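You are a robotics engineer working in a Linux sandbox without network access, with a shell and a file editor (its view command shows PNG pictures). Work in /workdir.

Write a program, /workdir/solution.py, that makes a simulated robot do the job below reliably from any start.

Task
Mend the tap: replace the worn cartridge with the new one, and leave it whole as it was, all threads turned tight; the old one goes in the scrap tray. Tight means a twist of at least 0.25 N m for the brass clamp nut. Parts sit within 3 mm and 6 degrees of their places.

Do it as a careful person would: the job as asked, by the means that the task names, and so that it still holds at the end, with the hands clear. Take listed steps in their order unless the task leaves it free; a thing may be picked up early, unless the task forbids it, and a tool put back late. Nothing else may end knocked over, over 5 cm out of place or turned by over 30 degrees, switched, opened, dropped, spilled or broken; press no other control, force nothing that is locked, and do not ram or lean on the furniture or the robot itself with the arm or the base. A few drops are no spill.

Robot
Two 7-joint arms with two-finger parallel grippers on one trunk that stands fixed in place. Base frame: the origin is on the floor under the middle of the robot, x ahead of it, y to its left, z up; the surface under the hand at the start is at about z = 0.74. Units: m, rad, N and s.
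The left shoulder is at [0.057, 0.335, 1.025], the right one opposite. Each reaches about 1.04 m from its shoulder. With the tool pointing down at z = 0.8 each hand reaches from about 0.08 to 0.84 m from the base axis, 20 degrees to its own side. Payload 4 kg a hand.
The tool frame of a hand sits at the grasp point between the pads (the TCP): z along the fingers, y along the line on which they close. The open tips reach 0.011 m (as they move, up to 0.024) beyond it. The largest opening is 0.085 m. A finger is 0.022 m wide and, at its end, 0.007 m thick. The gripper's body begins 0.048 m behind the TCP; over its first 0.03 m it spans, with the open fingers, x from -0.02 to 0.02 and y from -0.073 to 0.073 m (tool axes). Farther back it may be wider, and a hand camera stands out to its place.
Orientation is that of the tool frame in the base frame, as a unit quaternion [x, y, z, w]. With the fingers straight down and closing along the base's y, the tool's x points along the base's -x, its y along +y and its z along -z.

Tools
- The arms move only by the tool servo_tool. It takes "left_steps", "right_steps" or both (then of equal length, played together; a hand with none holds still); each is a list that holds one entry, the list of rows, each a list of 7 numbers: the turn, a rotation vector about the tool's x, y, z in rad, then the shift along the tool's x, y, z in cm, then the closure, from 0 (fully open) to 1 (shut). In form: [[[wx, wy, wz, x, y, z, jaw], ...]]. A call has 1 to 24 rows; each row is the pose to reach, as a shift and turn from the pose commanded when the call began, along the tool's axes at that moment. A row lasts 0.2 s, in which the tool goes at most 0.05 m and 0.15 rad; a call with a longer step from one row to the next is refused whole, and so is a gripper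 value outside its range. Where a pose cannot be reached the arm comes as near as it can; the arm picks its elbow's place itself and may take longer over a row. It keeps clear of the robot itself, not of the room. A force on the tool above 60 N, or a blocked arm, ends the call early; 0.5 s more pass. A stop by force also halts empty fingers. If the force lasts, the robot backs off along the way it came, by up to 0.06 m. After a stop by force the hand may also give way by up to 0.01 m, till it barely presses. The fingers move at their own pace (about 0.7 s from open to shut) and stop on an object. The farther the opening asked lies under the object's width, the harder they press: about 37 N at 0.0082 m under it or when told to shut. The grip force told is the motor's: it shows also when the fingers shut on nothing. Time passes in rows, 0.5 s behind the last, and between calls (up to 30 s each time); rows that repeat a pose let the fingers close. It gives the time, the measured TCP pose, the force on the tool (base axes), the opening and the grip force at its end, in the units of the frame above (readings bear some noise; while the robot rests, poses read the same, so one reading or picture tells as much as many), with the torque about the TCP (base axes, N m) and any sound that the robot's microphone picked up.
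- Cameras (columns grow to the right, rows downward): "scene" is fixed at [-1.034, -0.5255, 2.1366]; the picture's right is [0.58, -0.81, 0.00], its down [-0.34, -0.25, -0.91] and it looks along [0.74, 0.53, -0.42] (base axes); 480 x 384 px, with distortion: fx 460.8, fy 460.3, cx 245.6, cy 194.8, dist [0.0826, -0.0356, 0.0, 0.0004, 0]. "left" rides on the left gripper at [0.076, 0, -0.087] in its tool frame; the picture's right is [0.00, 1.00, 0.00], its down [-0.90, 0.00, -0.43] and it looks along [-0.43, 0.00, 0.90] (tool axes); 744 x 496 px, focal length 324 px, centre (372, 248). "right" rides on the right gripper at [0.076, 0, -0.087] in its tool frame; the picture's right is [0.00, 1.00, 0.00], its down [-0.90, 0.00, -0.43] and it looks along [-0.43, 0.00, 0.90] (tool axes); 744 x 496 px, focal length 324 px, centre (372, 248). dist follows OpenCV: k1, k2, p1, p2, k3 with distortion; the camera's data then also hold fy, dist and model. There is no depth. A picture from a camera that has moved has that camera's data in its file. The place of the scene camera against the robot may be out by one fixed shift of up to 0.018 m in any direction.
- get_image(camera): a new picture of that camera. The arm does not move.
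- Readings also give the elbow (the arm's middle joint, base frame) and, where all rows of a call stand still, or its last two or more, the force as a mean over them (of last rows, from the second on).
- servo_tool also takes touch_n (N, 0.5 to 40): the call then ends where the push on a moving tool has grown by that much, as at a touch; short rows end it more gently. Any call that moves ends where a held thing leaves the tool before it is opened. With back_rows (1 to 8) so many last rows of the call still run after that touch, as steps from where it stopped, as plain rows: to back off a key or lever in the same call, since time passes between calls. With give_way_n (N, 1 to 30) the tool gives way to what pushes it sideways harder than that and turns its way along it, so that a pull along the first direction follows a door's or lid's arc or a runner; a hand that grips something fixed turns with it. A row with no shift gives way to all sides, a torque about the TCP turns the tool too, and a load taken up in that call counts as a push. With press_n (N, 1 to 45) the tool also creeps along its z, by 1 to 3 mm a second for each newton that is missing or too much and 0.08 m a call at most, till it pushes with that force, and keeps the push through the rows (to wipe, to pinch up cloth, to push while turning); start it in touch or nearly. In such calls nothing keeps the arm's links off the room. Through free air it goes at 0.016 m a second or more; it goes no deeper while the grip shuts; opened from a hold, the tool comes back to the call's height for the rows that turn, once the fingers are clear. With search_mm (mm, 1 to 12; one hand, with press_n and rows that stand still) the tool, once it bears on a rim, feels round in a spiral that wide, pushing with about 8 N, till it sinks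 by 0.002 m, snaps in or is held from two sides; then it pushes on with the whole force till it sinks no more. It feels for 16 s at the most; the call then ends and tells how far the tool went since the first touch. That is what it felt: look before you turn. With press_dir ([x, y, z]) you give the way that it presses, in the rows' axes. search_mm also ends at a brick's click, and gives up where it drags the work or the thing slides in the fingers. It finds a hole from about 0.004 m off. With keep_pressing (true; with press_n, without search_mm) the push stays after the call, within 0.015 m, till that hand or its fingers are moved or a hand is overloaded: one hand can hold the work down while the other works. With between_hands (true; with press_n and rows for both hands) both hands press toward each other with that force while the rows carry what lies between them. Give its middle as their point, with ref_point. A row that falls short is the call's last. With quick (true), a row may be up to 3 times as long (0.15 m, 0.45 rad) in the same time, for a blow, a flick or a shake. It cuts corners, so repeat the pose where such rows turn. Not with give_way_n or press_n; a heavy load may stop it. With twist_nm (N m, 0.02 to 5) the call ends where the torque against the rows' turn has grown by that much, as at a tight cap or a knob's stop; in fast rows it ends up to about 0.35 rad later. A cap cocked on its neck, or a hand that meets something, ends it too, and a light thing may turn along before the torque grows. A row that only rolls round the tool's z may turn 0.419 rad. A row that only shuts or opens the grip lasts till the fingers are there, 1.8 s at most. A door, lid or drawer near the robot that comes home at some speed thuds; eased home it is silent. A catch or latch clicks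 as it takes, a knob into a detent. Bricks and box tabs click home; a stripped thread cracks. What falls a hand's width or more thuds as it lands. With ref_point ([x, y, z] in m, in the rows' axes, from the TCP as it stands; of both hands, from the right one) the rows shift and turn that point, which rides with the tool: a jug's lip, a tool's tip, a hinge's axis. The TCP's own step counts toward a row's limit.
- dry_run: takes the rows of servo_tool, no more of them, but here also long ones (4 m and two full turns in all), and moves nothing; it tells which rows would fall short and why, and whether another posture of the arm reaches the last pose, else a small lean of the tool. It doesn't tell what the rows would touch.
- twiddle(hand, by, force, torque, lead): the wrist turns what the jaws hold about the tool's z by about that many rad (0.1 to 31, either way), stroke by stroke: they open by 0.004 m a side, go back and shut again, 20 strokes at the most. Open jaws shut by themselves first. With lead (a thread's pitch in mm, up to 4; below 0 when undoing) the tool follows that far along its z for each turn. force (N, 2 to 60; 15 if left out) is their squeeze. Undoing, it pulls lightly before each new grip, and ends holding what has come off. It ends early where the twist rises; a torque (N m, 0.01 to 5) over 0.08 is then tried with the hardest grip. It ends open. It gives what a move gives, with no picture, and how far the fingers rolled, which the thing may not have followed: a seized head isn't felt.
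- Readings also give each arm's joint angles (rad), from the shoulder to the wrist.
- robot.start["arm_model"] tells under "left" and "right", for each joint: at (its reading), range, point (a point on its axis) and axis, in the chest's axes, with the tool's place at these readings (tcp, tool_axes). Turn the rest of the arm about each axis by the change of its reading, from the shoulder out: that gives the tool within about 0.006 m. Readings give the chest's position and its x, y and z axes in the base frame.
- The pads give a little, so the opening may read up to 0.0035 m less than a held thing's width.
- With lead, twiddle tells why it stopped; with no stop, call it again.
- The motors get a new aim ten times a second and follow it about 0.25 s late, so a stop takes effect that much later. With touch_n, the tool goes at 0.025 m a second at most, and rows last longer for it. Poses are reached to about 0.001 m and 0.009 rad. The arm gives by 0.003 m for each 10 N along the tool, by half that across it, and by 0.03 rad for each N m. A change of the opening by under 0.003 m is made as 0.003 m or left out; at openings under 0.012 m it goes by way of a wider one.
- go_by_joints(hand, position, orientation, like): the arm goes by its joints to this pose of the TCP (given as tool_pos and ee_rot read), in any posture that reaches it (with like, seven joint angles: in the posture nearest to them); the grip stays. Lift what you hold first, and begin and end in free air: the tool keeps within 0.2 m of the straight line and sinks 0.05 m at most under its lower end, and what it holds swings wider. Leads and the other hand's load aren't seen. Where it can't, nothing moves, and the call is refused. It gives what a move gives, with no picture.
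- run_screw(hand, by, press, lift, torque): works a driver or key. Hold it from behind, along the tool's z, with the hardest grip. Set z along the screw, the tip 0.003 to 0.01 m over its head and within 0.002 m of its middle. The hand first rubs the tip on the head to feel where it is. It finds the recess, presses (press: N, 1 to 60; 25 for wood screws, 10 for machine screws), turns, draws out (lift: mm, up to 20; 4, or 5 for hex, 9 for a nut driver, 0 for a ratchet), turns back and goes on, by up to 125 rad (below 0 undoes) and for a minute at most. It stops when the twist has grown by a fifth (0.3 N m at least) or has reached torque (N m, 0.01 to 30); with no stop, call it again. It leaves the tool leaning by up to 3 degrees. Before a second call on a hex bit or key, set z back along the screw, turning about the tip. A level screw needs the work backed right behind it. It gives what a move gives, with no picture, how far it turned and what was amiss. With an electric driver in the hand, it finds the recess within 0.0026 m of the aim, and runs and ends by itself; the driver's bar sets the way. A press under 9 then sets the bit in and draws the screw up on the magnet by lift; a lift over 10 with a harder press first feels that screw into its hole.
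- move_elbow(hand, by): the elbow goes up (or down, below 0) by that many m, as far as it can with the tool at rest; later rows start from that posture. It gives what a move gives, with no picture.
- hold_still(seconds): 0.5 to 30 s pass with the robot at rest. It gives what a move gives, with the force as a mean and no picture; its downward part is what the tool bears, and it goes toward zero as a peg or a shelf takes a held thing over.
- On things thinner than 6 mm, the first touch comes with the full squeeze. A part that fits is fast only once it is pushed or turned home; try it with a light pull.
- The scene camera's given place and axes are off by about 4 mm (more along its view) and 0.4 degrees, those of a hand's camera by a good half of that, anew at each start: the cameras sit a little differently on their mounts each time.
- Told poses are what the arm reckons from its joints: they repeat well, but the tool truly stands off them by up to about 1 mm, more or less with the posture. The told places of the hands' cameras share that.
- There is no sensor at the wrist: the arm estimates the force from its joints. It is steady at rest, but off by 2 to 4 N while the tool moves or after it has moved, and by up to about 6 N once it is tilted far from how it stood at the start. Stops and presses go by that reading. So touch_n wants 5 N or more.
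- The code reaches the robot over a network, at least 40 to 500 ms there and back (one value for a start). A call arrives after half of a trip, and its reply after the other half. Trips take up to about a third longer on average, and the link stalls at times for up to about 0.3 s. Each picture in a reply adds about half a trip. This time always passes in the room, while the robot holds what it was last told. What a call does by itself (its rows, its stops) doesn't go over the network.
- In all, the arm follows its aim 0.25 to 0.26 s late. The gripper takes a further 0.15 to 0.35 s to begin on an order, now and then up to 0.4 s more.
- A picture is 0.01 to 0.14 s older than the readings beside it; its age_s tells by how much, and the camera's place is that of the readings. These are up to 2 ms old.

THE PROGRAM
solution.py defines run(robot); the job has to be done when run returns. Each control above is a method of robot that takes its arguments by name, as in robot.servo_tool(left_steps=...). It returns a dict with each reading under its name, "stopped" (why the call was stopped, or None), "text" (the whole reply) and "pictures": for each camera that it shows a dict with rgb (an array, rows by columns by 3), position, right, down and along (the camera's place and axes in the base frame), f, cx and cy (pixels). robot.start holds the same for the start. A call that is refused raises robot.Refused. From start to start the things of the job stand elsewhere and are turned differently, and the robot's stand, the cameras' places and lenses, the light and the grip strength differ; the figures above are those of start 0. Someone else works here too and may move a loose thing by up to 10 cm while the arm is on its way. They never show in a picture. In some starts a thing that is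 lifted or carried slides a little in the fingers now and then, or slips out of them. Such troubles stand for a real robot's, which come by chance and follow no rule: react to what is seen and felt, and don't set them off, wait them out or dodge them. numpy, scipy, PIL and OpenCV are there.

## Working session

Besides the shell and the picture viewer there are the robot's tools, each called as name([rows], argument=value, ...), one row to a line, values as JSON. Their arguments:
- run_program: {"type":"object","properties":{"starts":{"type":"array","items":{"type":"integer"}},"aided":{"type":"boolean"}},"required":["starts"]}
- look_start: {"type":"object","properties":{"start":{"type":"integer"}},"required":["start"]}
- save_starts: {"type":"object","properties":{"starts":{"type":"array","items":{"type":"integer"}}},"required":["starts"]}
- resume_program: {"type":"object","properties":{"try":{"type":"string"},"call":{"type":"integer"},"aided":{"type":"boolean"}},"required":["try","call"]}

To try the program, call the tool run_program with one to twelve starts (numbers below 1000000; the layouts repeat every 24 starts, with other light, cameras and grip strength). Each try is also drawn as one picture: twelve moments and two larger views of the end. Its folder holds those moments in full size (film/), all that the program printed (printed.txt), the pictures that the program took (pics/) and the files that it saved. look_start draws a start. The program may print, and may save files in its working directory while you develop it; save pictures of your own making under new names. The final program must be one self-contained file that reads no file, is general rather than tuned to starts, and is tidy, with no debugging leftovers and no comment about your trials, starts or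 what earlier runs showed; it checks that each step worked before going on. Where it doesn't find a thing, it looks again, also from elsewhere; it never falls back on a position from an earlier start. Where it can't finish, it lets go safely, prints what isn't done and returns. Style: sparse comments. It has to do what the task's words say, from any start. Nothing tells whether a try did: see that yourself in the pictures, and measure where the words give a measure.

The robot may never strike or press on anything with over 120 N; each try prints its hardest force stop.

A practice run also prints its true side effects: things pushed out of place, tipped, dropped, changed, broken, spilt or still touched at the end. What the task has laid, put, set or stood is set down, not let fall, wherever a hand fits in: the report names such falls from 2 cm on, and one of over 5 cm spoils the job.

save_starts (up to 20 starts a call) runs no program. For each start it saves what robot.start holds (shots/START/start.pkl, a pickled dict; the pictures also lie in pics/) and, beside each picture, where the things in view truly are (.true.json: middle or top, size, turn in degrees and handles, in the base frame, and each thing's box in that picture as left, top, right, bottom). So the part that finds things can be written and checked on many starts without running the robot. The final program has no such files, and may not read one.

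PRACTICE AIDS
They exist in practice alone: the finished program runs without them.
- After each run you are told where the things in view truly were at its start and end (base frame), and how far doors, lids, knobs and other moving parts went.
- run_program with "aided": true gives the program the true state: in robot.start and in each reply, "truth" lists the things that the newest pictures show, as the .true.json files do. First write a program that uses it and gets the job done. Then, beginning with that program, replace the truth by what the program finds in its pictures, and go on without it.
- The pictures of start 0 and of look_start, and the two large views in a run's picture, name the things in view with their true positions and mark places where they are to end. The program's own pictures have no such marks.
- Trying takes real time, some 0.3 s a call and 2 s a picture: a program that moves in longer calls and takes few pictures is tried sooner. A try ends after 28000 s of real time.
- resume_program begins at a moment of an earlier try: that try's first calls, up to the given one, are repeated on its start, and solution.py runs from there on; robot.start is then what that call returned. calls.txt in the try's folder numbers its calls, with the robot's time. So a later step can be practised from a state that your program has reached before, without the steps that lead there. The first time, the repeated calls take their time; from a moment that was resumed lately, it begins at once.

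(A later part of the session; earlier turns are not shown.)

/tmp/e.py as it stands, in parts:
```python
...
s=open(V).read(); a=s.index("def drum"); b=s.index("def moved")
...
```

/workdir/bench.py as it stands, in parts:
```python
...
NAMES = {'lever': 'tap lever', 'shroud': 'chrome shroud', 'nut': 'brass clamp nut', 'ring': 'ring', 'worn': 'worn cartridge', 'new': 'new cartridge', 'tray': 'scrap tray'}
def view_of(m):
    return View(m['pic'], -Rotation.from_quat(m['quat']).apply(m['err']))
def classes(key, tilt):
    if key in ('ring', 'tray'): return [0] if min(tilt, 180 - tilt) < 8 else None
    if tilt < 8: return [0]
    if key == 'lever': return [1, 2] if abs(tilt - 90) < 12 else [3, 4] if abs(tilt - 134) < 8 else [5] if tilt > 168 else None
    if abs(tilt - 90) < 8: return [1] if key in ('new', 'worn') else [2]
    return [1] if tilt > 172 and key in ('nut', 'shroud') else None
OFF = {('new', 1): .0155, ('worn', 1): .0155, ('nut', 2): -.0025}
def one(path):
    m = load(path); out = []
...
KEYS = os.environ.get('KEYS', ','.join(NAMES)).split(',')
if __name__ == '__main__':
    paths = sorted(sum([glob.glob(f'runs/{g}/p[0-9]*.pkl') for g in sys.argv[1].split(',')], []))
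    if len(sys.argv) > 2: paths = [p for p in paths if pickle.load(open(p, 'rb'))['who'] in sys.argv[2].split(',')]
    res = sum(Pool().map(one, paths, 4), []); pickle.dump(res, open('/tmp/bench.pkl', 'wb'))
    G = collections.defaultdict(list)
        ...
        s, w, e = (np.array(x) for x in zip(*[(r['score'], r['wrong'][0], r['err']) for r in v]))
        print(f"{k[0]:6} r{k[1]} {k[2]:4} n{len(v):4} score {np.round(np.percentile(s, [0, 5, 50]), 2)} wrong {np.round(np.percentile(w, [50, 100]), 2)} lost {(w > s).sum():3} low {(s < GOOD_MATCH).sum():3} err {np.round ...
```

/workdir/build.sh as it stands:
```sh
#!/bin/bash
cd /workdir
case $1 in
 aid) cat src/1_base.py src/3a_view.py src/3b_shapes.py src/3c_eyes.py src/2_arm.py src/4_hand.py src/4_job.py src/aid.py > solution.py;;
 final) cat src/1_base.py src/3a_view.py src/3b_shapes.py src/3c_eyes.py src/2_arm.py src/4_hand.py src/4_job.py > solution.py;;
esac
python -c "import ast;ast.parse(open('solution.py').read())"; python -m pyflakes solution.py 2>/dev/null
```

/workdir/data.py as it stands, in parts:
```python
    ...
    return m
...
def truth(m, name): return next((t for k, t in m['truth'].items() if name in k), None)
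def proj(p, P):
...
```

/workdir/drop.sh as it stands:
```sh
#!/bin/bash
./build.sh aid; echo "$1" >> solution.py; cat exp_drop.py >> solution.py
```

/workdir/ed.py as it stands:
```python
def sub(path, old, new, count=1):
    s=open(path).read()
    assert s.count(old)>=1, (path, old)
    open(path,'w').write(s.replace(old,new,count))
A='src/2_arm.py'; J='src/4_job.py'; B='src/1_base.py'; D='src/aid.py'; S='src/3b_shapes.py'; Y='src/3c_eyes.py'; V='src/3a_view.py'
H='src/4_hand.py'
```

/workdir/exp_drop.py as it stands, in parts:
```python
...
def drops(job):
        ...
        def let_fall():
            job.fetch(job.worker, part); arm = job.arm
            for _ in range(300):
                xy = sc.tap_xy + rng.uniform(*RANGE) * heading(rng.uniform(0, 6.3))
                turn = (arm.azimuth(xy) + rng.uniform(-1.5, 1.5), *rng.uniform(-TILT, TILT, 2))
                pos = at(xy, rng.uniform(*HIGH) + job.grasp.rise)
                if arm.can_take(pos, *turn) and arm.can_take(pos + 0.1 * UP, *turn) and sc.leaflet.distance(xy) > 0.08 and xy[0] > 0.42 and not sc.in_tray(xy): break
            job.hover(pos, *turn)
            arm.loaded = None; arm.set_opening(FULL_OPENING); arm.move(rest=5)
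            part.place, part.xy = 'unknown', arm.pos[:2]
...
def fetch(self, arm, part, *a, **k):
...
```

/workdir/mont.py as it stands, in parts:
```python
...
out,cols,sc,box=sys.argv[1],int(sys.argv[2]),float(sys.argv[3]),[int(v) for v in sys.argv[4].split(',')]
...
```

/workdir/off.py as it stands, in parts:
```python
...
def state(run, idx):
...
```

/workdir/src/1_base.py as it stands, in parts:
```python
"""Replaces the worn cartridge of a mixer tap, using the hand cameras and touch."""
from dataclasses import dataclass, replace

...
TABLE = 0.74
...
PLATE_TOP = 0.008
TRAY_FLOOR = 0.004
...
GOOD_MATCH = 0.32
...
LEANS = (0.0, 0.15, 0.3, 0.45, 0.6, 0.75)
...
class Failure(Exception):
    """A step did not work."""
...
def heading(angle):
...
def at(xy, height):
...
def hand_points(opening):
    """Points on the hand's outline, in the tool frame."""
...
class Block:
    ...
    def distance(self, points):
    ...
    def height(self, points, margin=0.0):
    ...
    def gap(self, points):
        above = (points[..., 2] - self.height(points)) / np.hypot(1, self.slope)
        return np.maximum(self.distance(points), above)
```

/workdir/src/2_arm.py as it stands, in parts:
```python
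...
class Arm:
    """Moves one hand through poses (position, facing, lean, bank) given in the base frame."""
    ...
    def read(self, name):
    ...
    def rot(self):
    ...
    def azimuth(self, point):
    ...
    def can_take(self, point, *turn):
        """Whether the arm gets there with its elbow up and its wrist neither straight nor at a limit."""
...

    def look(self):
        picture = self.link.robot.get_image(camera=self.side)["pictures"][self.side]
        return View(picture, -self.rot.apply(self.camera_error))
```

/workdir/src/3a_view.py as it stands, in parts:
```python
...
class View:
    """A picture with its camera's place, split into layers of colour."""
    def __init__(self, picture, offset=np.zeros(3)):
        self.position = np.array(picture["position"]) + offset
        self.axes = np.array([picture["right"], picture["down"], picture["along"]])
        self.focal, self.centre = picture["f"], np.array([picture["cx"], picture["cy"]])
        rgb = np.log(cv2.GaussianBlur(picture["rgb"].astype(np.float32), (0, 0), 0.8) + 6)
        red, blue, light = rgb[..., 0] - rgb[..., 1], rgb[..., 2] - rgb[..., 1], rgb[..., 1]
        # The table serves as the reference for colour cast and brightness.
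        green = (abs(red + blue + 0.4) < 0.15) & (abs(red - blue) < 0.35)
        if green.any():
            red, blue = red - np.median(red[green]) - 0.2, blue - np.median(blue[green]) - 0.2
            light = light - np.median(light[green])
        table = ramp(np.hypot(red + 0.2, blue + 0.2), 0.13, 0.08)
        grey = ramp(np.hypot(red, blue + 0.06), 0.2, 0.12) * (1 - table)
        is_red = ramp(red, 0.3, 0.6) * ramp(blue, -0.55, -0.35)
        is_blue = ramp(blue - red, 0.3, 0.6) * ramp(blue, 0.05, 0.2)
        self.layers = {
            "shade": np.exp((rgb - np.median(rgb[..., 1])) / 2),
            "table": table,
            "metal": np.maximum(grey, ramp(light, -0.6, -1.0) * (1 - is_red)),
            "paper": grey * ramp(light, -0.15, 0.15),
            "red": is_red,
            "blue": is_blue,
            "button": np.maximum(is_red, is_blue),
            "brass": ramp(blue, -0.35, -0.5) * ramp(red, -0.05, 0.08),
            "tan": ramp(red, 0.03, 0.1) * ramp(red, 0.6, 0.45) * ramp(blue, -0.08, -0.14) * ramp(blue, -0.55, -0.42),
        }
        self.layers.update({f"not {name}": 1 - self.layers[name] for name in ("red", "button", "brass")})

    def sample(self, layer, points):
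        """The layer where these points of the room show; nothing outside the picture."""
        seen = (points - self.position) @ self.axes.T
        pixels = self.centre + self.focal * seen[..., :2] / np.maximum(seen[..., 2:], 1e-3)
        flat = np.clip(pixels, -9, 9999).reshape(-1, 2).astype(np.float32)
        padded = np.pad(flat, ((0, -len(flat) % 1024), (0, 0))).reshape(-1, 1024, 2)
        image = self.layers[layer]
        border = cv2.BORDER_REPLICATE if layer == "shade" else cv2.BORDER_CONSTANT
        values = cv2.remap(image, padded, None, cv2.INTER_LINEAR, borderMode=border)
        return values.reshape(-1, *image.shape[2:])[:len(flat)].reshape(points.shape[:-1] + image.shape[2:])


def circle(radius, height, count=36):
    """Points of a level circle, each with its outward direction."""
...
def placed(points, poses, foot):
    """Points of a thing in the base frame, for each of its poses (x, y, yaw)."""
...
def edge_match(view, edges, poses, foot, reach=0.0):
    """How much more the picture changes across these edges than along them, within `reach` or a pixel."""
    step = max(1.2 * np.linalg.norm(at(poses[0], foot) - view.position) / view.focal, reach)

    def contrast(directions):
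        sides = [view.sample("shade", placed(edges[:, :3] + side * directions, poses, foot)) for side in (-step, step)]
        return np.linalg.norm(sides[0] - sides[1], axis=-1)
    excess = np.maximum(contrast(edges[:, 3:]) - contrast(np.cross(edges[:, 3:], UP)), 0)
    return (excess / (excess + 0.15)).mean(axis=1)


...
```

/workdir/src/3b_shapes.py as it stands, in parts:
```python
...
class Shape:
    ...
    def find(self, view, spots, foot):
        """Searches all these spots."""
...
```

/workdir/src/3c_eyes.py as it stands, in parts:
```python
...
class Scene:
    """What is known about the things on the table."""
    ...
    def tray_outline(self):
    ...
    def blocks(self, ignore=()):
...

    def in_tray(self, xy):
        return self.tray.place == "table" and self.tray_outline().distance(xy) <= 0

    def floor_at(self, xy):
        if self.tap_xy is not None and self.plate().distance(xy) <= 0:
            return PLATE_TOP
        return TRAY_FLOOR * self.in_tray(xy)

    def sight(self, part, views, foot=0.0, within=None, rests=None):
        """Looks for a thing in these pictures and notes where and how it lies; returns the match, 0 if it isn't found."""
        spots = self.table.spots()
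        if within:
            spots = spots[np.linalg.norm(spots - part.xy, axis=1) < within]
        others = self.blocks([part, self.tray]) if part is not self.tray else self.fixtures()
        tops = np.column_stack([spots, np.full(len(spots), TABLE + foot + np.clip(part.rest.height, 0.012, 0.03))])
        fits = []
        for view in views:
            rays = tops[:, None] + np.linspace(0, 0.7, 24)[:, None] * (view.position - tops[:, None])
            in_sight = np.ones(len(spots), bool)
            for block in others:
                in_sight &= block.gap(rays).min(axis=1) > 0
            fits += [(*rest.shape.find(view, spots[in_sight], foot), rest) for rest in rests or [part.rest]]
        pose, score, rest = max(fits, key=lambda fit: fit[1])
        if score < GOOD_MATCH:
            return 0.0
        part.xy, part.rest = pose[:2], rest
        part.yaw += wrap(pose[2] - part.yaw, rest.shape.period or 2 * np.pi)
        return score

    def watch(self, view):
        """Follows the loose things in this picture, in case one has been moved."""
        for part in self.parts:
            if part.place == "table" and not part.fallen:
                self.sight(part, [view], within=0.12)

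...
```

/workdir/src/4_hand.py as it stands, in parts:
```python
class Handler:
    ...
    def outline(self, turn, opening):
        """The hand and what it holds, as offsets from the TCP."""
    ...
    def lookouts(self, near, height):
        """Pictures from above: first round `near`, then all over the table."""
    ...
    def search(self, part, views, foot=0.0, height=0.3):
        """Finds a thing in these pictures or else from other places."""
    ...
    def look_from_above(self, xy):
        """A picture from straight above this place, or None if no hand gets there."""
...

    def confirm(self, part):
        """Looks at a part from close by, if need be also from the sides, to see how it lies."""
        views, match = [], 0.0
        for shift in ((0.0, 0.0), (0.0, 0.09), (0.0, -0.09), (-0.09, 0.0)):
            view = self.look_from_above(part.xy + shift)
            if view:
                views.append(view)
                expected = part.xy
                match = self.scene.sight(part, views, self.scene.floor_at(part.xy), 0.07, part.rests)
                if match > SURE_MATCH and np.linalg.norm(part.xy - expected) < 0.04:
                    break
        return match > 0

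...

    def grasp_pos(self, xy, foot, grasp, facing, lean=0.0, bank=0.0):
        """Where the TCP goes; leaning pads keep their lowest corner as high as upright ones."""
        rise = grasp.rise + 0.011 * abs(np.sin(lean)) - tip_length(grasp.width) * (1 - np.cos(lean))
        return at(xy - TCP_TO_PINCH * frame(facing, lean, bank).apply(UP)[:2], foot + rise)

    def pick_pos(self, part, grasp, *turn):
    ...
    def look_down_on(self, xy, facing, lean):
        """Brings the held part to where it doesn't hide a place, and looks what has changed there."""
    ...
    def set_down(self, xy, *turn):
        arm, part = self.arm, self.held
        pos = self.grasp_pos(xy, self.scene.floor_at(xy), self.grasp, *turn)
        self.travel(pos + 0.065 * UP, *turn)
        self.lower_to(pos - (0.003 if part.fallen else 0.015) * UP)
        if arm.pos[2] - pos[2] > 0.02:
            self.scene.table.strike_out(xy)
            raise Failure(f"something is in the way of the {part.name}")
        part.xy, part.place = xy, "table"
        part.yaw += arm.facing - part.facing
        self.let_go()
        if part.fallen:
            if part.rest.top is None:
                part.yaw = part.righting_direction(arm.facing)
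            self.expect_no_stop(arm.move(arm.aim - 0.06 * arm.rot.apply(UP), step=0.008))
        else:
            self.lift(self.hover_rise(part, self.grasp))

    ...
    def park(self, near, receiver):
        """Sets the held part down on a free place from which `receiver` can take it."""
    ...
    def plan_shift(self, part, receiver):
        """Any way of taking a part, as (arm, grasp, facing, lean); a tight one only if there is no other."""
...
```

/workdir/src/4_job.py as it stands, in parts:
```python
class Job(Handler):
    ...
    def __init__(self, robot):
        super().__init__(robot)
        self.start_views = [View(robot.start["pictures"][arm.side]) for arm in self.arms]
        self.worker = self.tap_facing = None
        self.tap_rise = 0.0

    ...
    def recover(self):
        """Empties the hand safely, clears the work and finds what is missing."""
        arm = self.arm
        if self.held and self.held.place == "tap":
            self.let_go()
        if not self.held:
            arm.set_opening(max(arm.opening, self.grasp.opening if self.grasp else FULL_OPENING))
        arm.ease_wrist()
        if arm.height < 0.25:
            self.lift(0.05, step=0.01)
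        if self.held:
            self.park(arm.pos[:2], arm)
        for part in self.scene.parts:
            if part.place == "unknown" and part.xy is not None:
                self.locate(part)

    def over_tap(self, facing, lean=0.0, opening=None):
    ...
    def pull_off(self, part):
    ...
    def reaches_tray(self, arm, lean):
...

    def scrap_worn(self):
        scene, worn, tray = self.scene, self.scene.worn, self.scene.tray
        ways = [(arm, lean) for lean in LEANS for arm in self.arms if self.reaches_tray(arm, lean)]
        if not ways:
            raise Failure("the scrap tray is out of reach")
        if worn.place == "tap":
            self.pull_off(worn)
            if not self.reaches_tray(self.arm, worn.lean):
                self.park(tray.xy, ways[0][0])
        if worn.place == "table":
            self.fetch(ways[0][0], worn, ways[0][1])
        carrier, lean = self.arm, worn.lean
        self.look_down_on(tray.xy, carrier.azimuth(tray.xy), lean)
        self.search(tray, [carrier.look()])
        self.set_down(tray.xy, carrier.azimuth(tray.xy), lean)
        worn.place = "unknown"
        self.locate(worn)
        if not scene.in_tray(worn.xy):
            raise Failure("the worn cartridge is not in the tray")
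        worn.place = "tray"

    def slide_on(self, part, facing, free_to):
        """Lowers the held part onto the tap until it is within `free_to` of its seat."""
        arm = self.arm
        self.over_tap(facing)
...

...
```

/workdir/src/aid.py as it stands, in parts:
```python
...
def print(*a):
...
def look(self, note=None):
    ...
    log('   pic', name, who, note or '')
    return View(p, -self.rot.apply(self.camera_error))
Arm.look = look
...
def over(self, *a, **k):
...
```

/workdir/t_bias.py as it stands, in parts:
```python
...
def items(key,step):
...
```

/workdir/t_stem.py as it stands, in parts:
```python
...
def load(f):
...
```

View /workdir/v/a.png

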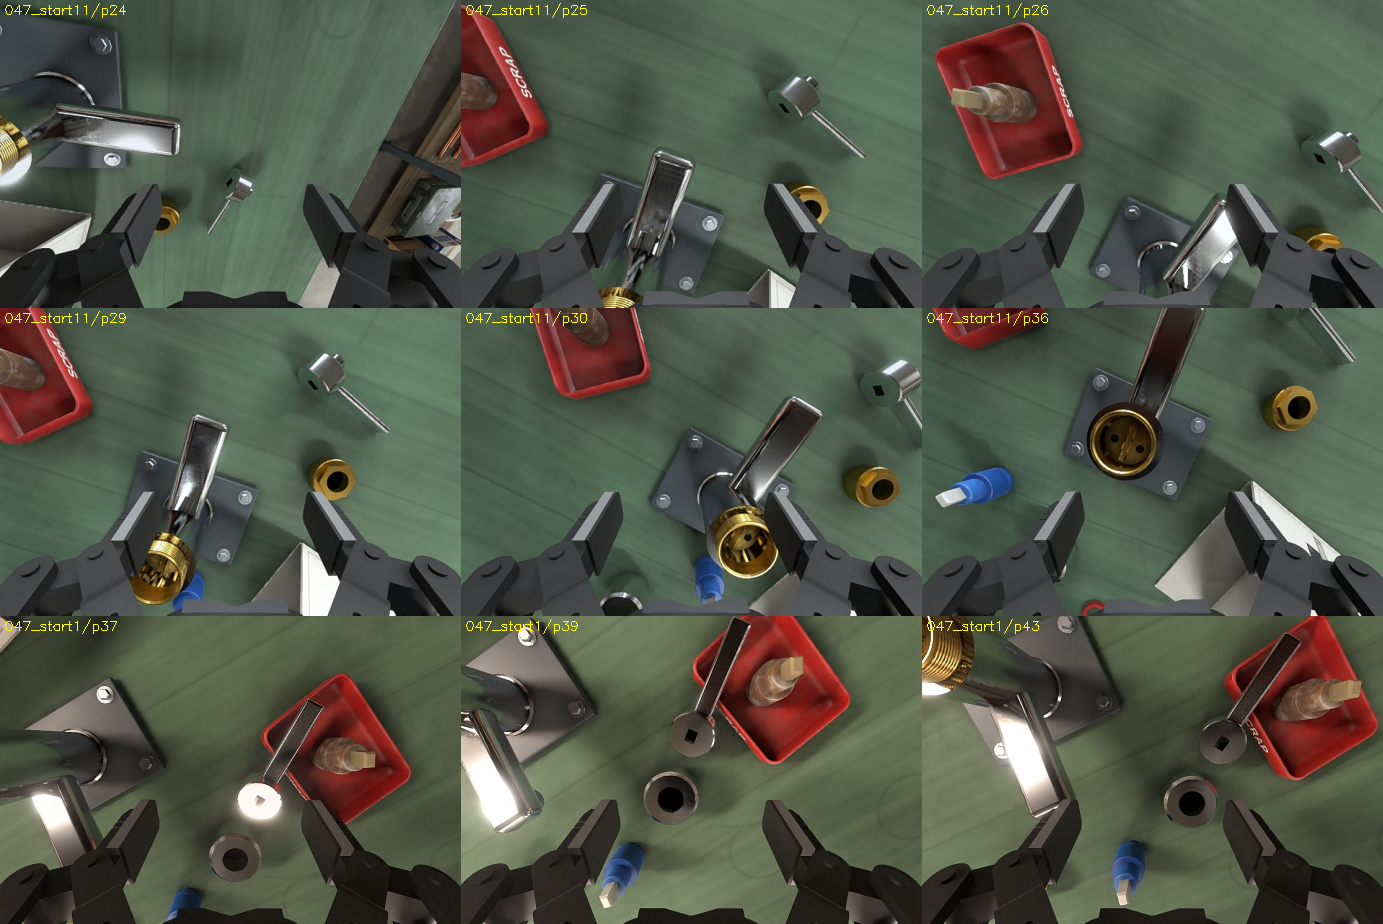

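```bash
cd /workdir && cat > t8.py <<'E'
from off import *
p = sorted(glob.glob('runs/047_start6/p[0-9]*.pkl'), key=lambda s: int(s.split('/p')[-1][:-4]))[-1]
m = load(p); job = state('047_start6', 8); sc = job.scene
for q in sc.parts:
    q.place, q.xy, q.yaw, q.facing = m['parts'][q.name]; print(q.name, q.place, np.round(q.xy * 1000), round(np.degrees(q.yaw)), truth(m, q.name.split()[-1] if 'cartr' not in q.name else q.name) and truth(m, q.name.split()[-1] if 'cartr' not in q.name else q.name).get('centre'))
print(sc.leaflet)
part = sc.lever; part.rest = part.rests[3]; part.place = 'table'
print(job.plan_shift(part, job.worker), job.plan_shift(sc.shroud, job.worker))
g = part.rest.grasp
for f in (part.yaw, part.yaw + .6):
    pos = job.pick_pos(part, g, f, 0); pts = pos + job.outline((f, 0), g.opening)
    print(job.worker.can_take(pos, f, 0), [(round(b.top, 3), round(b.gap(pts).min(), 3)) for b in sc.blocks([part])])
print(p)
E
python t8.py; python mont.py v/a.png 2 0.9 0,0,744,496 $(ls runs/047_start6/p[0-9]*.png | sort -V | tail -2)
```

```text
lever table [484. 464.] -8 [0.521, 0.447, 0.758]
shroud table [536. 483.] 0 [0.466, 0.511, 0.76]
nut table [460. 329.] -81 [0.461, 0.327, 0.754]
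ring table [417. 102.] -360 None
worn cartridge tray [527.  77.] -20 None
new cartridge table [779. 206.] 36 [0.78, 0.204, 0.777]
scrap tray table [523.  90.] -65 None
Block(xy=array([0.8305 , 0.51075]), top=0.265, radius=0.005, yaw=np.float64(3.2966666666666664), half=(0.0965, 0.21), slope=1.8027210884353744)
None None
True [(0.265, np.float64(0.11)), (0.008, np.float64(0.073)), (0.014, np.float64(0.131)), (0.124, np.float64(0.117)), (0.088, np.float64(0.109)), (0.014, np.float64(0.111)), (0.014, np.float64(0.208)), (0.014, np.float64(0.083)), (0.014, np.float64(0.187)), (np.float64(0.042), np.float64(-0.015)), (np.float64(0.031), np.float64(0.046)), (np.float64(0.007), np.float64(0.27)), (np.float64(0.079), np.float64(0.279)), (np.float64(0.075), np.float64(0.237)), (0.028, np.float64(0.321)), (0.028, np.float64(0.204)), (0.028, np.float64(0.204)), (0.028, np.float64(0.251))]
True [(0.265, np.float64(0.11)), (0.008, np.float64(0.069)), (0.014, np.float64(0.13)), (0.124, np.float64(0.132)), (0.088, np.float64(0.109)), (0.014, np.float64(0.134)), (0.014, np.float64(0.225)), (0.014, np.float64(0.078)), (0.014, np.float64(0.187)), (np.float64(0.042), np.float64(-0.009)), (np.float64(0.031), np.float64(0.065)), (np.float64(0.007), np.float64(0.27)), (np.float64(0.079), np.float64(0.28)), (np.float64(0.075), np.float64(0.261)), (0.028, np.float64(0.321)), (0.028, np.float64(0.204)), (0.028, np.float64(0.204)), (0.028, np.float64(0.25))]
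runs/047_start6/p103.pkl
```

View /workdir/v/a.png

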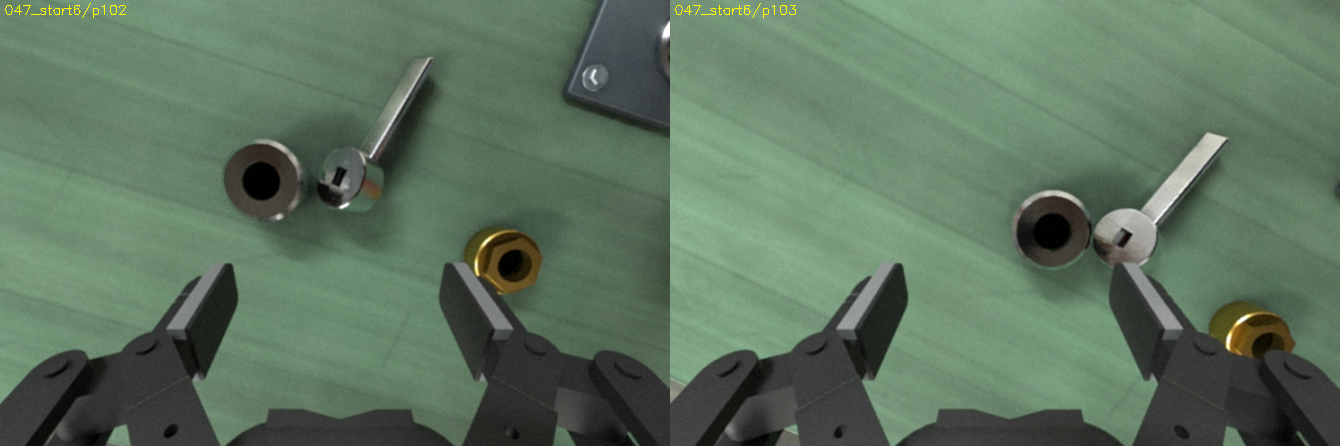

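```bash
cd /workdir && python - <<'E'
from ed import *
sub(B,"from dataclasses import dataclass, replace","from copy import copy\nfrom dataclasses import dataclass, replace")
sub(B,'''        return np.maximum(self.distance(points), above)
''','''        return np.maximum(self.distance(points), above)

    def hull(self):
        """Points round the block, at its foot and at its top."""
        along, across = self.half[0] * heading(self.yaw), self.half[1] * heading(self.yaw + np.pi / 2)
        rim = np.array([self.xy + u * along + v * across + self.radius * heading(angle)
                        for u in (-1, -0.5, 1) for v in (-1, 1) for angle in np.arange(12) * np.pi / 6])
        return np.vstack([np.column_stack([rim, np.broadcast_to(z, len(rim))]) for z in (TABLE, self.height(rim))])
''')
sub(V,'''            "table": table,
''','''            "clear": np.ones_like(table),
            "table": table,
''')
sub(V,'''    def sample(self, layer, points):
        """The layer where these points of the room show; nothing outside the picture."""
        seen = (points - self.position) @ self.axes.T
        pixels = self.centre + self.focal * seen[..., :2] / np.maximum(seen[..., 2:], 1e-3)
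        flat = np.clip(pixels, -9, 9999).reshape(-1, 2).astype(np.float32)
''','''    def project(self, points):
        seen = (points - self.position) @ self.axes.T
        return self.centre + self.focal * seen[..., :2] / np.maximum(seen[..., 2:], 0.01)

    def without(self, hulls):
        """A copy in which these things, each given by points round it, are blanked out."""
        clear = np.ones_like(self.layers["clear"])
        for points in hulls:
            cv2.fillConvexPoly(clear, cv2.convexHull(self.project(points).astype(np.int32)), 0)
        clear, view = cv2.erode(clear, np.ones((7, 7))), copy(self)
        view.layers = {name: layer if name == "shade" else layer * clear for name, layer in self.layers.items()}
        return view

    def sample(self, layer, points):
        """The layer where these points of the room show; nothing outside the picture."""
        flat = np.clip(self.project(points), -9, 9999).reshape(-1, 2).astype(np.float32)
''')
sub(V,'''    return (excess / (excess + 0.15)).mean(axis=1)''','''    return (excess / (excess + 0.15) * view.sample("clear", placed(edges, poses, foot))).mean(axis=1)''')
s=open(Y).read()
a=s.index("        others = self.blocks([part, self.tray])"); b=s.index("        pose, score, rest = max(fits")
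s=s[:a]+'''        others = [block.hull() for block in self.blocks([part, self.tray]) if block.top != PLATE_TOP]
        views = [view.without(others) for view in views]
        fits = [(*rest.shape.find(view, spots, foot), rest) for view in views for rest in rests or [part.rest]]
'''+s[b:]
open(Y,'w').write(s)
sub(A,'''    def look(self):
        picture = self.link.robot.get_image(camera=self.side)["pictures"][self.side]
        return View(picture, -self.rot.apply(self.camera_error))
''','''    def view(self, reply):
        """The picture of this hand's camera, with the fingers blanked out."""
        points = hand_points(self.width)
        fingers = [points[(side * points[:, 1] >= self.width / 2) & (points[:, 2] > -0.06)] for side in (-1, 1)]
        view = View(reply["pictures"][self.side], -self.rot.apply(self.camera_error))
        return view.without(self.pos + self.rot.apply(finger) for finger in fingers)

    def look(self):
        return self.view(self.link.robot.get_image(camera=self.side))
''')
sub(J,'[View(robot.start["pictures"][arm.side]) for arm in self.arms]','[arm.view(robot.start) for arm in self.arms]')
sub(D,"    return View(p, -self.rot.apply(self.camera_error))","    return self.view(r)")
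open('off.py','a').write('''
def view_of(m):
    a = Arm.__new__(Arm); a.side = s = m['side']; a.camera_error = m['err']
    a.link = types.SimpleNamespace(reading={s + '_tool_pos': m['pos'], s + '_ee_rot': m['quat'], s + '_width': m.get('width', m['opening'])})
    return a.view({'pictures': {s: m['pic']}})
def scene_of(m):
    run = m['path'].split('/')[0]; sc = state(run, 2).scene; sc.tap_xy, sc.tap_yaw = m['tap'][:2]
    for q in sc.parts: q.place, q.xy, q.yaw, q.facing = m['parts'][q.name]
    return sc
''')
E
cat > t9.py <<'E'
from off import *
ims = []
for p in sys.argv[1:]:
    m = load(p[:-4] + '.pkl'); sc = scene_of(m)
    v = view_of(m).without([b.hull() for b in sc.blocks([sc.lever, sc.tray]) if b.top != PLATE_TOP])
    im = m['pic']['rgb'][..., ::-1].astype(float); c = v.layers['clear'][..., None]
    ims.append(cv2.resize((im * (0.6 + 0.4 * c) + (1 - c) * (90, 0, 90)).astype(np.uint8), None, fx=.62, fy=.62))
cv2.imwrite('v/a.png', np.vstack([np.hstack(ims[k:k + 3]) for k in range(0, len(ims), 3)]))
E
python t9.py runs/047_start11/p2[569].png runs/047_start11/p36.png runs/047_start1/p3[79].png runs/047_start6/p102.png runs/047_start14/p0[48].png
```

```text
(no output)
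```

View /workdir/v/a.png

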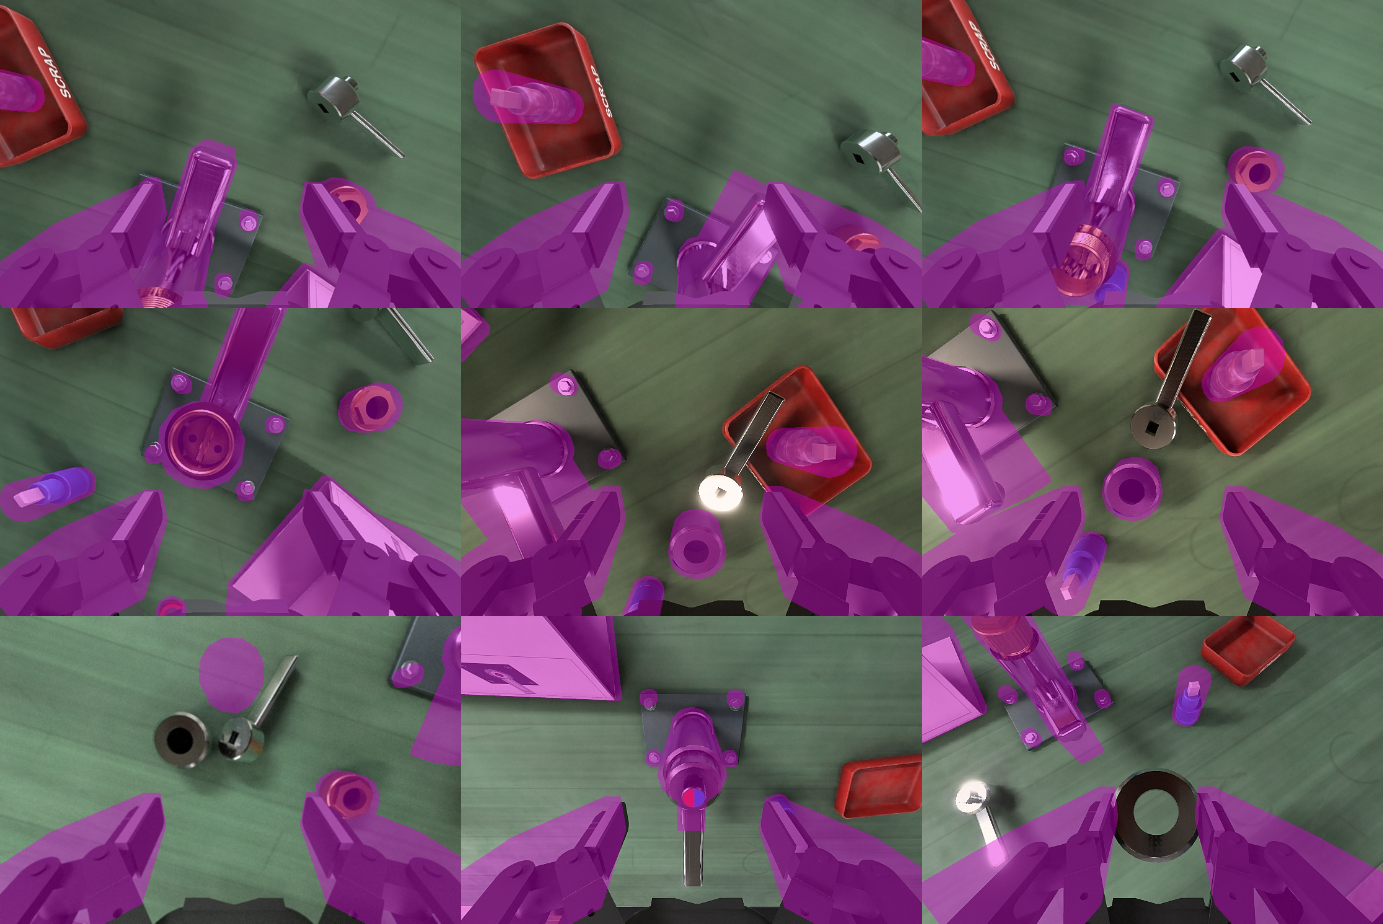

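```bash
cd /workdir && python - <<'E'
from ed import *
sub(A,'''        points = hand_points(self.width)
        fingers = [points[(side * points[:, 1] >= self.width / 2) & (points[:, 2] > -0.06)] for side in (-1, 1)]
''','''        points = hand_points(self.width)
        x, y, z = points.T
        pieces = [(side * y >= self.width / 2) & (z > -0.06) for side in (-1, 1)] + [(abs(x) <= 0.02) & (z <= -0.05)]
''')
sub(A,"self.rot.apply(finger) for finger in fingers)","self.rot.apply(points[piece]) for piece in pieces)")
sub(A,"with the fingers blanked out","with the hand blanked out")
E
cat > bench2.py <<'E'
# bench2.py 'globs' [who] : whole-picture search with masks; right score near truth vs best false score
import time, collections
from multiprocessing import Pool
from bench import *
from off import view_of, scene_of
def one(path):
    m = load(path); out = []
    if m['tap'][0] is None or m['held'] or 'measure' in m['step']: return out
    sc = scene_of(m); base = None
    for key, name in NAMES.items():
        t = next((t for k, t in m['truth'].items() if name in k and 'centre' in t), None); part = getattr(sc, key)
        if key not in KEYS or part.place in ('tap', 'hand'): continue
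        c = t and np.array(t['centre']); want = t and classes(key, t['tilt'])
        if t and key == 'lever':
            b = truth(m, 'button')
            if b and 'centre' in b: c = np.array(b['centre'])
            else: c = c - 0.039 * np.append(heading(np.radians(t['yaw'] - 90)), 0)
        base = base or view_of(m)
        view = base.without([b.hull() for b in sc.blocks([part, sc.tray]) if b.top != PLATE_TOP])
        spots = sc.table.spots(); near = np.linalg.norm(spots - c[:2], axis=1) < (0.11 if key == 'lever' else 0.06) if t else np.zeros(len(spots), bool)
        t0 = time.time()
        false = max(((*r.shape.find(view, spots[~near], 0.0)[::-1], k) for k, r in enumerate(part.rests)), key=lambda f: f[0])
        r = dict(path=m['path'], who=m['who'], key=key, false=false, cls=None, t=t, time=time.time() - t0)
        if t and want and t['centre'][2] < 0.795:
            u, v = proj(m['pic'], c); d = np.linalg.norm(c - m['pic']['position'])
            if 60 < u < 684 and 50 < v < 440 and view.sample('clear', circle(0.02, 0, 12)[:, :3] + c).mean() > 0.9 and d < 0.55:
                fits = [q.shape.find(view, spots[near], sc.floor_at(c[:2])) for q in part.rests]
                best = max(want, key=lambda k: fits[k][1])
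                r.update(cls=want[0], best=best, score=fits[best][1], pose=fits[best][0], d=d, c=c, off=np.linalg.norm((c - m['pic']['position'])[:2]), wrong=max([(f[1], k) for k, f in enumerate(fits) if k not in want], default=(0, -1)))
        out.append(r)
    return out
if __name__ == '__main__':
    paths = sorted(sum([glob.glob(f'runs/{g}/p[0-9]*.pkl') for g in sys.argv[1].split(',')], []))
    if len(sys.argv) > 2: paths = [p for p in paths if pickle.load(open(p, 'rb'))['who'] in sys.argv[2].split(',')]
    paths = paths[::int(os.environ.get('EVERY', 1))]
    res = sum(Pool().map(one, paths, 4), []); pickle.dump(res, open('/tmp/bench.pkl', 'wb'))
    G = collections.defaultdict(list)
    for r in res:
        if r['cls'] is not None: G[r['key'], r['cls'], 'over' if r['off'] < .045 and r['d'] < .33 else 'near' if r['d'] < .33 else 'far'].append(r)
    for k, v in sorted(G.items()):
        s, w = (np.array(x) for x in zip(*[(r['score'], r['wrong'][0]) for r in v]))
        print(f"{k[0]:6} r{k[1]} {k[2]:4} n{len(v):4} score {np.round(np.percentile(s, [0, 10, 50]), 2)} wrong {np.round(np.percentile(w, [50, 100]), 2)} lost {(w > s).sum():3} low {(s < GOOD_MATCH).sum():3}")
    for key in KEYS:
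        v = sorted([r for r in res if r['key'] == key], key=lambda r: -r['false'][0])
        if v: print(key, 'false', np.round(np.percentile([r['false'][0] for r in v], [50, 90, 100]), 2), f"{np.mean([r['time'] for r in v]):.1f}s", [(r['path'][4:], round(float(r['false'][0]), 2), r['false'][2]) for r in v[:5]])
E
time KEYS=lever,shroud EVERY=2 python bench2.py '046*,047*' look_from_above,confirm,lookouts
```

```text
lever  r0 far  n  17 score [0.48 0.52 0.59] wrong [0.47 0.56] lost   0 low   0
lever  r0 near n  26 score [0.49 0.55 0.63] wrong [0.43 0.56] lost   0 low   0
lever  r0 over n   5 score [0.61 0.64 0.69] wrong [0.44 0.45] lost   0 low   0
lever  r1 far  n   1 score [0.52 0.52 0.52] wrong [0.34 0.34] lost   0 low   0
lever  r1 near n   6 score [0.31 0.32 0.43] wrong [0.33 0.44] lost   1 low   1
lever  r1 over n   2 score [0.56 0.56 0.58] wrong [0.32 0.32] lost   0 low   0
lever  r3 far  n   8 score [0.26 0.29 0.34] wrong [0.42 0.44] lost   8 low   2
lever  r3 near n   8 score [0.3  0.31 0.38] wrong [0.36 0.42] lost   4 low   2
lever  r3 over n   8 score [0.44 0.45 0.46] wrong [0.39 0.42] lost   0 low   0
shroud r0 far  n   7 score [0.55 0.6  0.66] wrong [0.5  0.57] lost   0 low   0
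shroud r0 near n  32 score [0.55 0.57 0.62] wrong [0.36 0.49] lost   0 low   0
shroud r0 over n   2 score [0.64 0.64 0.65] wrong [0.41 0.41] lost   0 low   0
shroud r2 far  n  19 score [0.44 0.53 0.57] wrong [0.3 0.4] lost   0 low   0
shroud r2 near n   9 score [0.57 0.59 0.61] wrong [0.23 0.35] lost   0 low   0
shroud r2 over n   6 score [0.49 0.5  0.53] wrong [0.27 0.28] lost   0 low   0
lever false [0.28 0.41 0.54] 2.0s [('start5/p80', 0.54, 4), ('start5/p52', 0.53, 0), ('start5/p78', 0.51, 4), ('start5/p40', 0.45, 4), ('start5/p109', 0.45, 4)]
shroud false [0.29 0.4  0.55] 0.7s [('start5/p52', 0.55, 2), ('start1/p37', 0.47, 2), ('start5/p21', 0.43, 2), ('start5/p103', 0.43, 1), ('start0/p52', 0.42, 2)]
real	5m32.482s
user	10m25.017s
sys	0m25.726s
```

```bash
cd /workdir && cat > show2.py <<'E'
# show2.py false|score key [cls] : overlays from /tmp/bench.pkl
from off import *
res = [r for r in pickle.load(open('/tmp/bench.pkl', 'rb')) if r['key'] == sys.argv[2]]
mode = sys.argv[1]
if mode == 'false': res = sorted(res, key=lambda r: -r['false'][0])
else: res = [r for r in res if r['cls'] == int(sys.argv[3])]; res = res[::max(1, len(res) // 15)]
ims = []
for r in res[:15]:
    m = load('runs/' + r['path'] + '.pkl'); part = getattr(Scene(), r['key']); v = view_of(m)
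    s, pose, k = r['false'] if mode == 'false' else (r['score'], r['pose'], r['best'])
    if pose is None: continue
    c = v.project(at(pose, 0.02)); h = int(0.115 * v.focal / np.linalg.norm(at(pose, .02) - v.position)); z = 135 / h
    im = cv2.warpAffine(m['pic']['rgb'][..., ::-1], np.array([[z, 0, 135 - z * c[0]], [0, z, 135 - z * c[1]]]), (270, 270), flags=cv2.INTER_CUBIC)
    for p in v.project(placed(part.rests[k].shape.edges, pose[None], 0)[0]): cv2.circle(im, tuple(np.round((p - c) * z + 135).astype(int).tolist()), 0, (0, 255, 255), -1)
    cv2.putText(im, f"{r['path'][:3]}{r['path'][9:]} r{k} {s:.2f}" + (f" w{r['wrong'][1]} {r['wrong'][0]:.2f}" if mode != 'false' else ''), (2, 12), 0, .45, (255, 255, 255), 1); ims.append(im)
while len(ims) % 5: ims.append(np.zeros_like(ims[0]))
cv2.imwrite(sys.argv[4] if len(sys.argv) > 4 else 'v/a.png', np.vstack([np.hstack(ims[k:k + 5]) for k in range(0, len(ims), 5)]))
E
python show2.py false lever 0 v/a.png; python show2.py score lever 3 v/b.png
```

```text
(no output)
```

View /workdir/v/a.png

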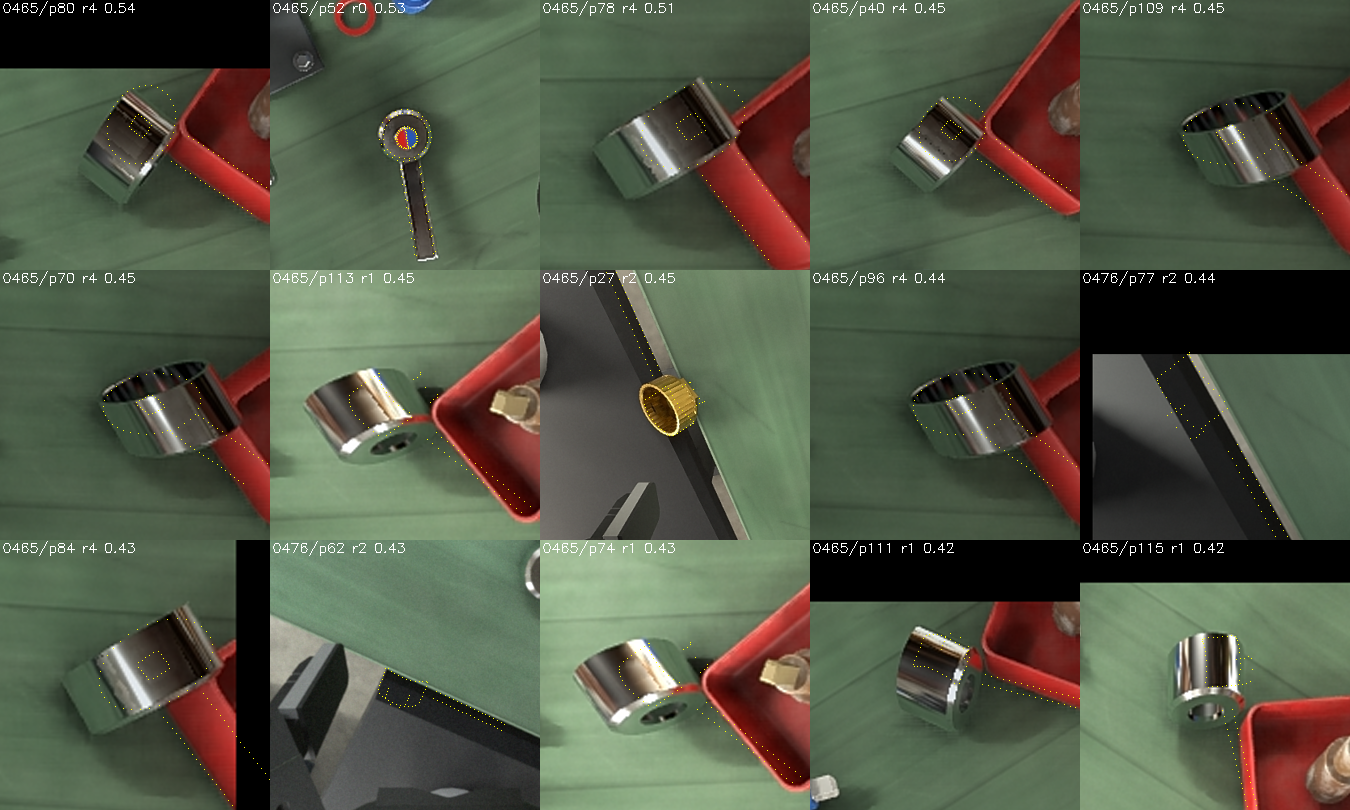

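View /workdir/v/b.png

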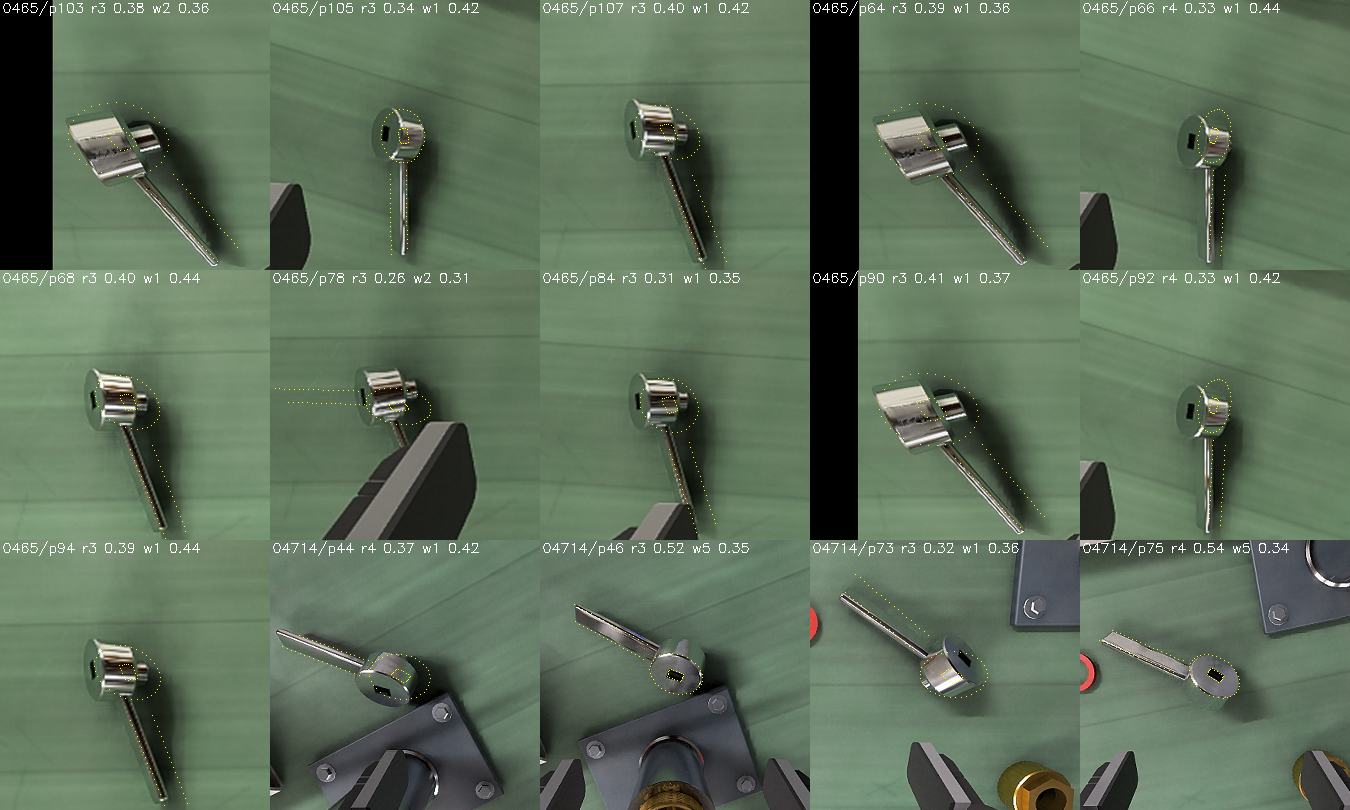

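```bash
cd /workdir && python - <<'E'
from ed import *
s=open(H).read()
a=s.index("    def confirm(self, part):"); b=s.index("    def grasp_pos(")
s=s[:a]+'''    def confirm(self, part, needed):
        """Looks at a part from close above, if need be also from the sides, until it is clear how it lies."""
        scene, misses = self.scene, 0
        for shift in ((0, 0), (0, 0), (0, 0.09), (0, -0.09), (-0.09, 0), (0.09, 0)):
            expected, view = part.xy, self.look_from_above(part.xy + shift)
            if view:
                scene.note_missing(view)
                match = scene.sight(part, [view], scene.floor_at(expected), rests=part.rests)
                if match >= needed and np.linalg.norm(part.xy - expected) < 0.03:
                    return True
                misses += not match
                if misses > 3:
                    break
        return False

    def locate(self, part):
        """Finds a part that has been dropped, moved or tipped over."""
        near = part.xy
        for needed in (SURE_MATCH if part in (self.scene.lever, self.scene.shroud) else GOOD_MATCH, GOOD_MATCH):
            part.xy = near
            if self.confirm(part, needed) or any(
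                    self.scene.sight(part, [view], rests=part.rests) and self.confirm(part, needed)
                    for view in self.lookouts(near, 0.3)):
                part.place = "table"
                return
        part.xy = near
        raise Failure(f"the {part.name} is not to be seen")

    def find_missing(self):
        for part in 2 * self.scene.parts:
            if part.place == "unknown" and part.xy is not None:
                self.locate(part)

'''+s[b:]
open(H,'w').write(s)
sub(H,'''            if part.fallen:
                self.locate(part)
            plan =''','''            if part.fallen:
                part.place = "unknown"
            self.find_missing()
            plan =''')
sub(J,'''        for part in self.scene.parts:
            if part.place == "unknown" and part.xy is not None:
                self.locate(part)
''','''        self.find_missing()
''')
sub(J,'''        self.locate(worn)
''','''        self.find_missing()
''')
sub(Y,'''    def watch(self, view):''','''    def note_missing(self, view):
        """Marks the things at whose place this picture shows the bare table."""
        for part in self.parts:
            if part.place == "table":
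                points = placed(part.rest.shape.patches[0][1], np.array([[*part.xy, part.yaw]]), 0.0)
                if view.sample("table", points).mean() > 0.8:
                    part.place = "unknown"

    def watch(self, view):''')
E
grep -n "locate" src/*.py
```

```text
src/4_hand.py:173:    def locate(self, part):
src/4_hand.py:189:                self.locate(part)
src/4_job.py:73:    def locate(self, part):
src/4_job.py:77:            super().locate(part)
```

```bash
cd /workdir && python - <<'E'
from ed import *
s=open(J).read()
a=s.index("    def scrap_worn(self):"); b=s.index("    def slide_on(")
s=s[:a]+'''    def carry_to_tray(self, part):
        tray = self.scene.tray
        ways = [(arm, lean) for lean in LEANS for arm in self.arms if self.reaches_tray(arm, lean)]
        if not ways:
            raise Failure("the scrap tray is out of reach")
        if part.place == "tap":
            self.pull_off(part)
            if not self.reaches_tray(self.arm, part.lean):
                self.park(tray.xy, ways[0][0])
        if part.place == "table":
            self.fetch(ways[0][0], part, ways[0][1])
        self.look_down_on(tray.xy, self.arm.azimuth(tray.xy), part.lean)
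        self.search(tray, [self.arm.look()])
        self.set_down(tray.xy, self.arm.azimuth(tray.xy), part.lean)

    def scrap_worn(self):
        worn = self.scene.worn
        if not self.scene.in_tray(worn):
            self.carry_to_tray(worn)
            self.locate(worn)
            self.find_missing()
        if not self.scene.in_tray(worn):
            raise Failure("the worn cartridge is not in the tray")
        worn.place = "tray"

'''+s[b:]
open(J,'w').write(s)
sub(Y,'''    def in_tray(self, xy):
        return self.tray.place == "table" and self.tray_outline().distance(xy) <= 0
''','''    def in_tray(self, part):
        return part.place == "table" and self.tray_outline().distance(part.xy) < -0.012
''')
sub(Y,"return TRAY_FLOOR * self.in_tray(xy)",'return TRAY_FLOOR * (self.tray.place == "table" and self.tray_outline().distance(xy) <= 0)')
sub(H,'''        near = part.xy
        for needed''','''        near, part.place = part.xy, "unknown"
        for needed''')
sub(H,'''            if part.fallen:
                part.place = "unknown"
''','''            if part.fallen:
                self.locate(part)
''')
sub('exp_drop.py',"not sc.in_tray(xy)","sc.tray_outline().distance(xy) > 0.03")
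E
./drop.sh "SEED=2; WHICH=['lever']*3+['shroud']*2+['nut']; RANGE=(0.1,0.22); TILT=0.9; HIGH=(0.07,0.15)"
```

```text
(no output)
```

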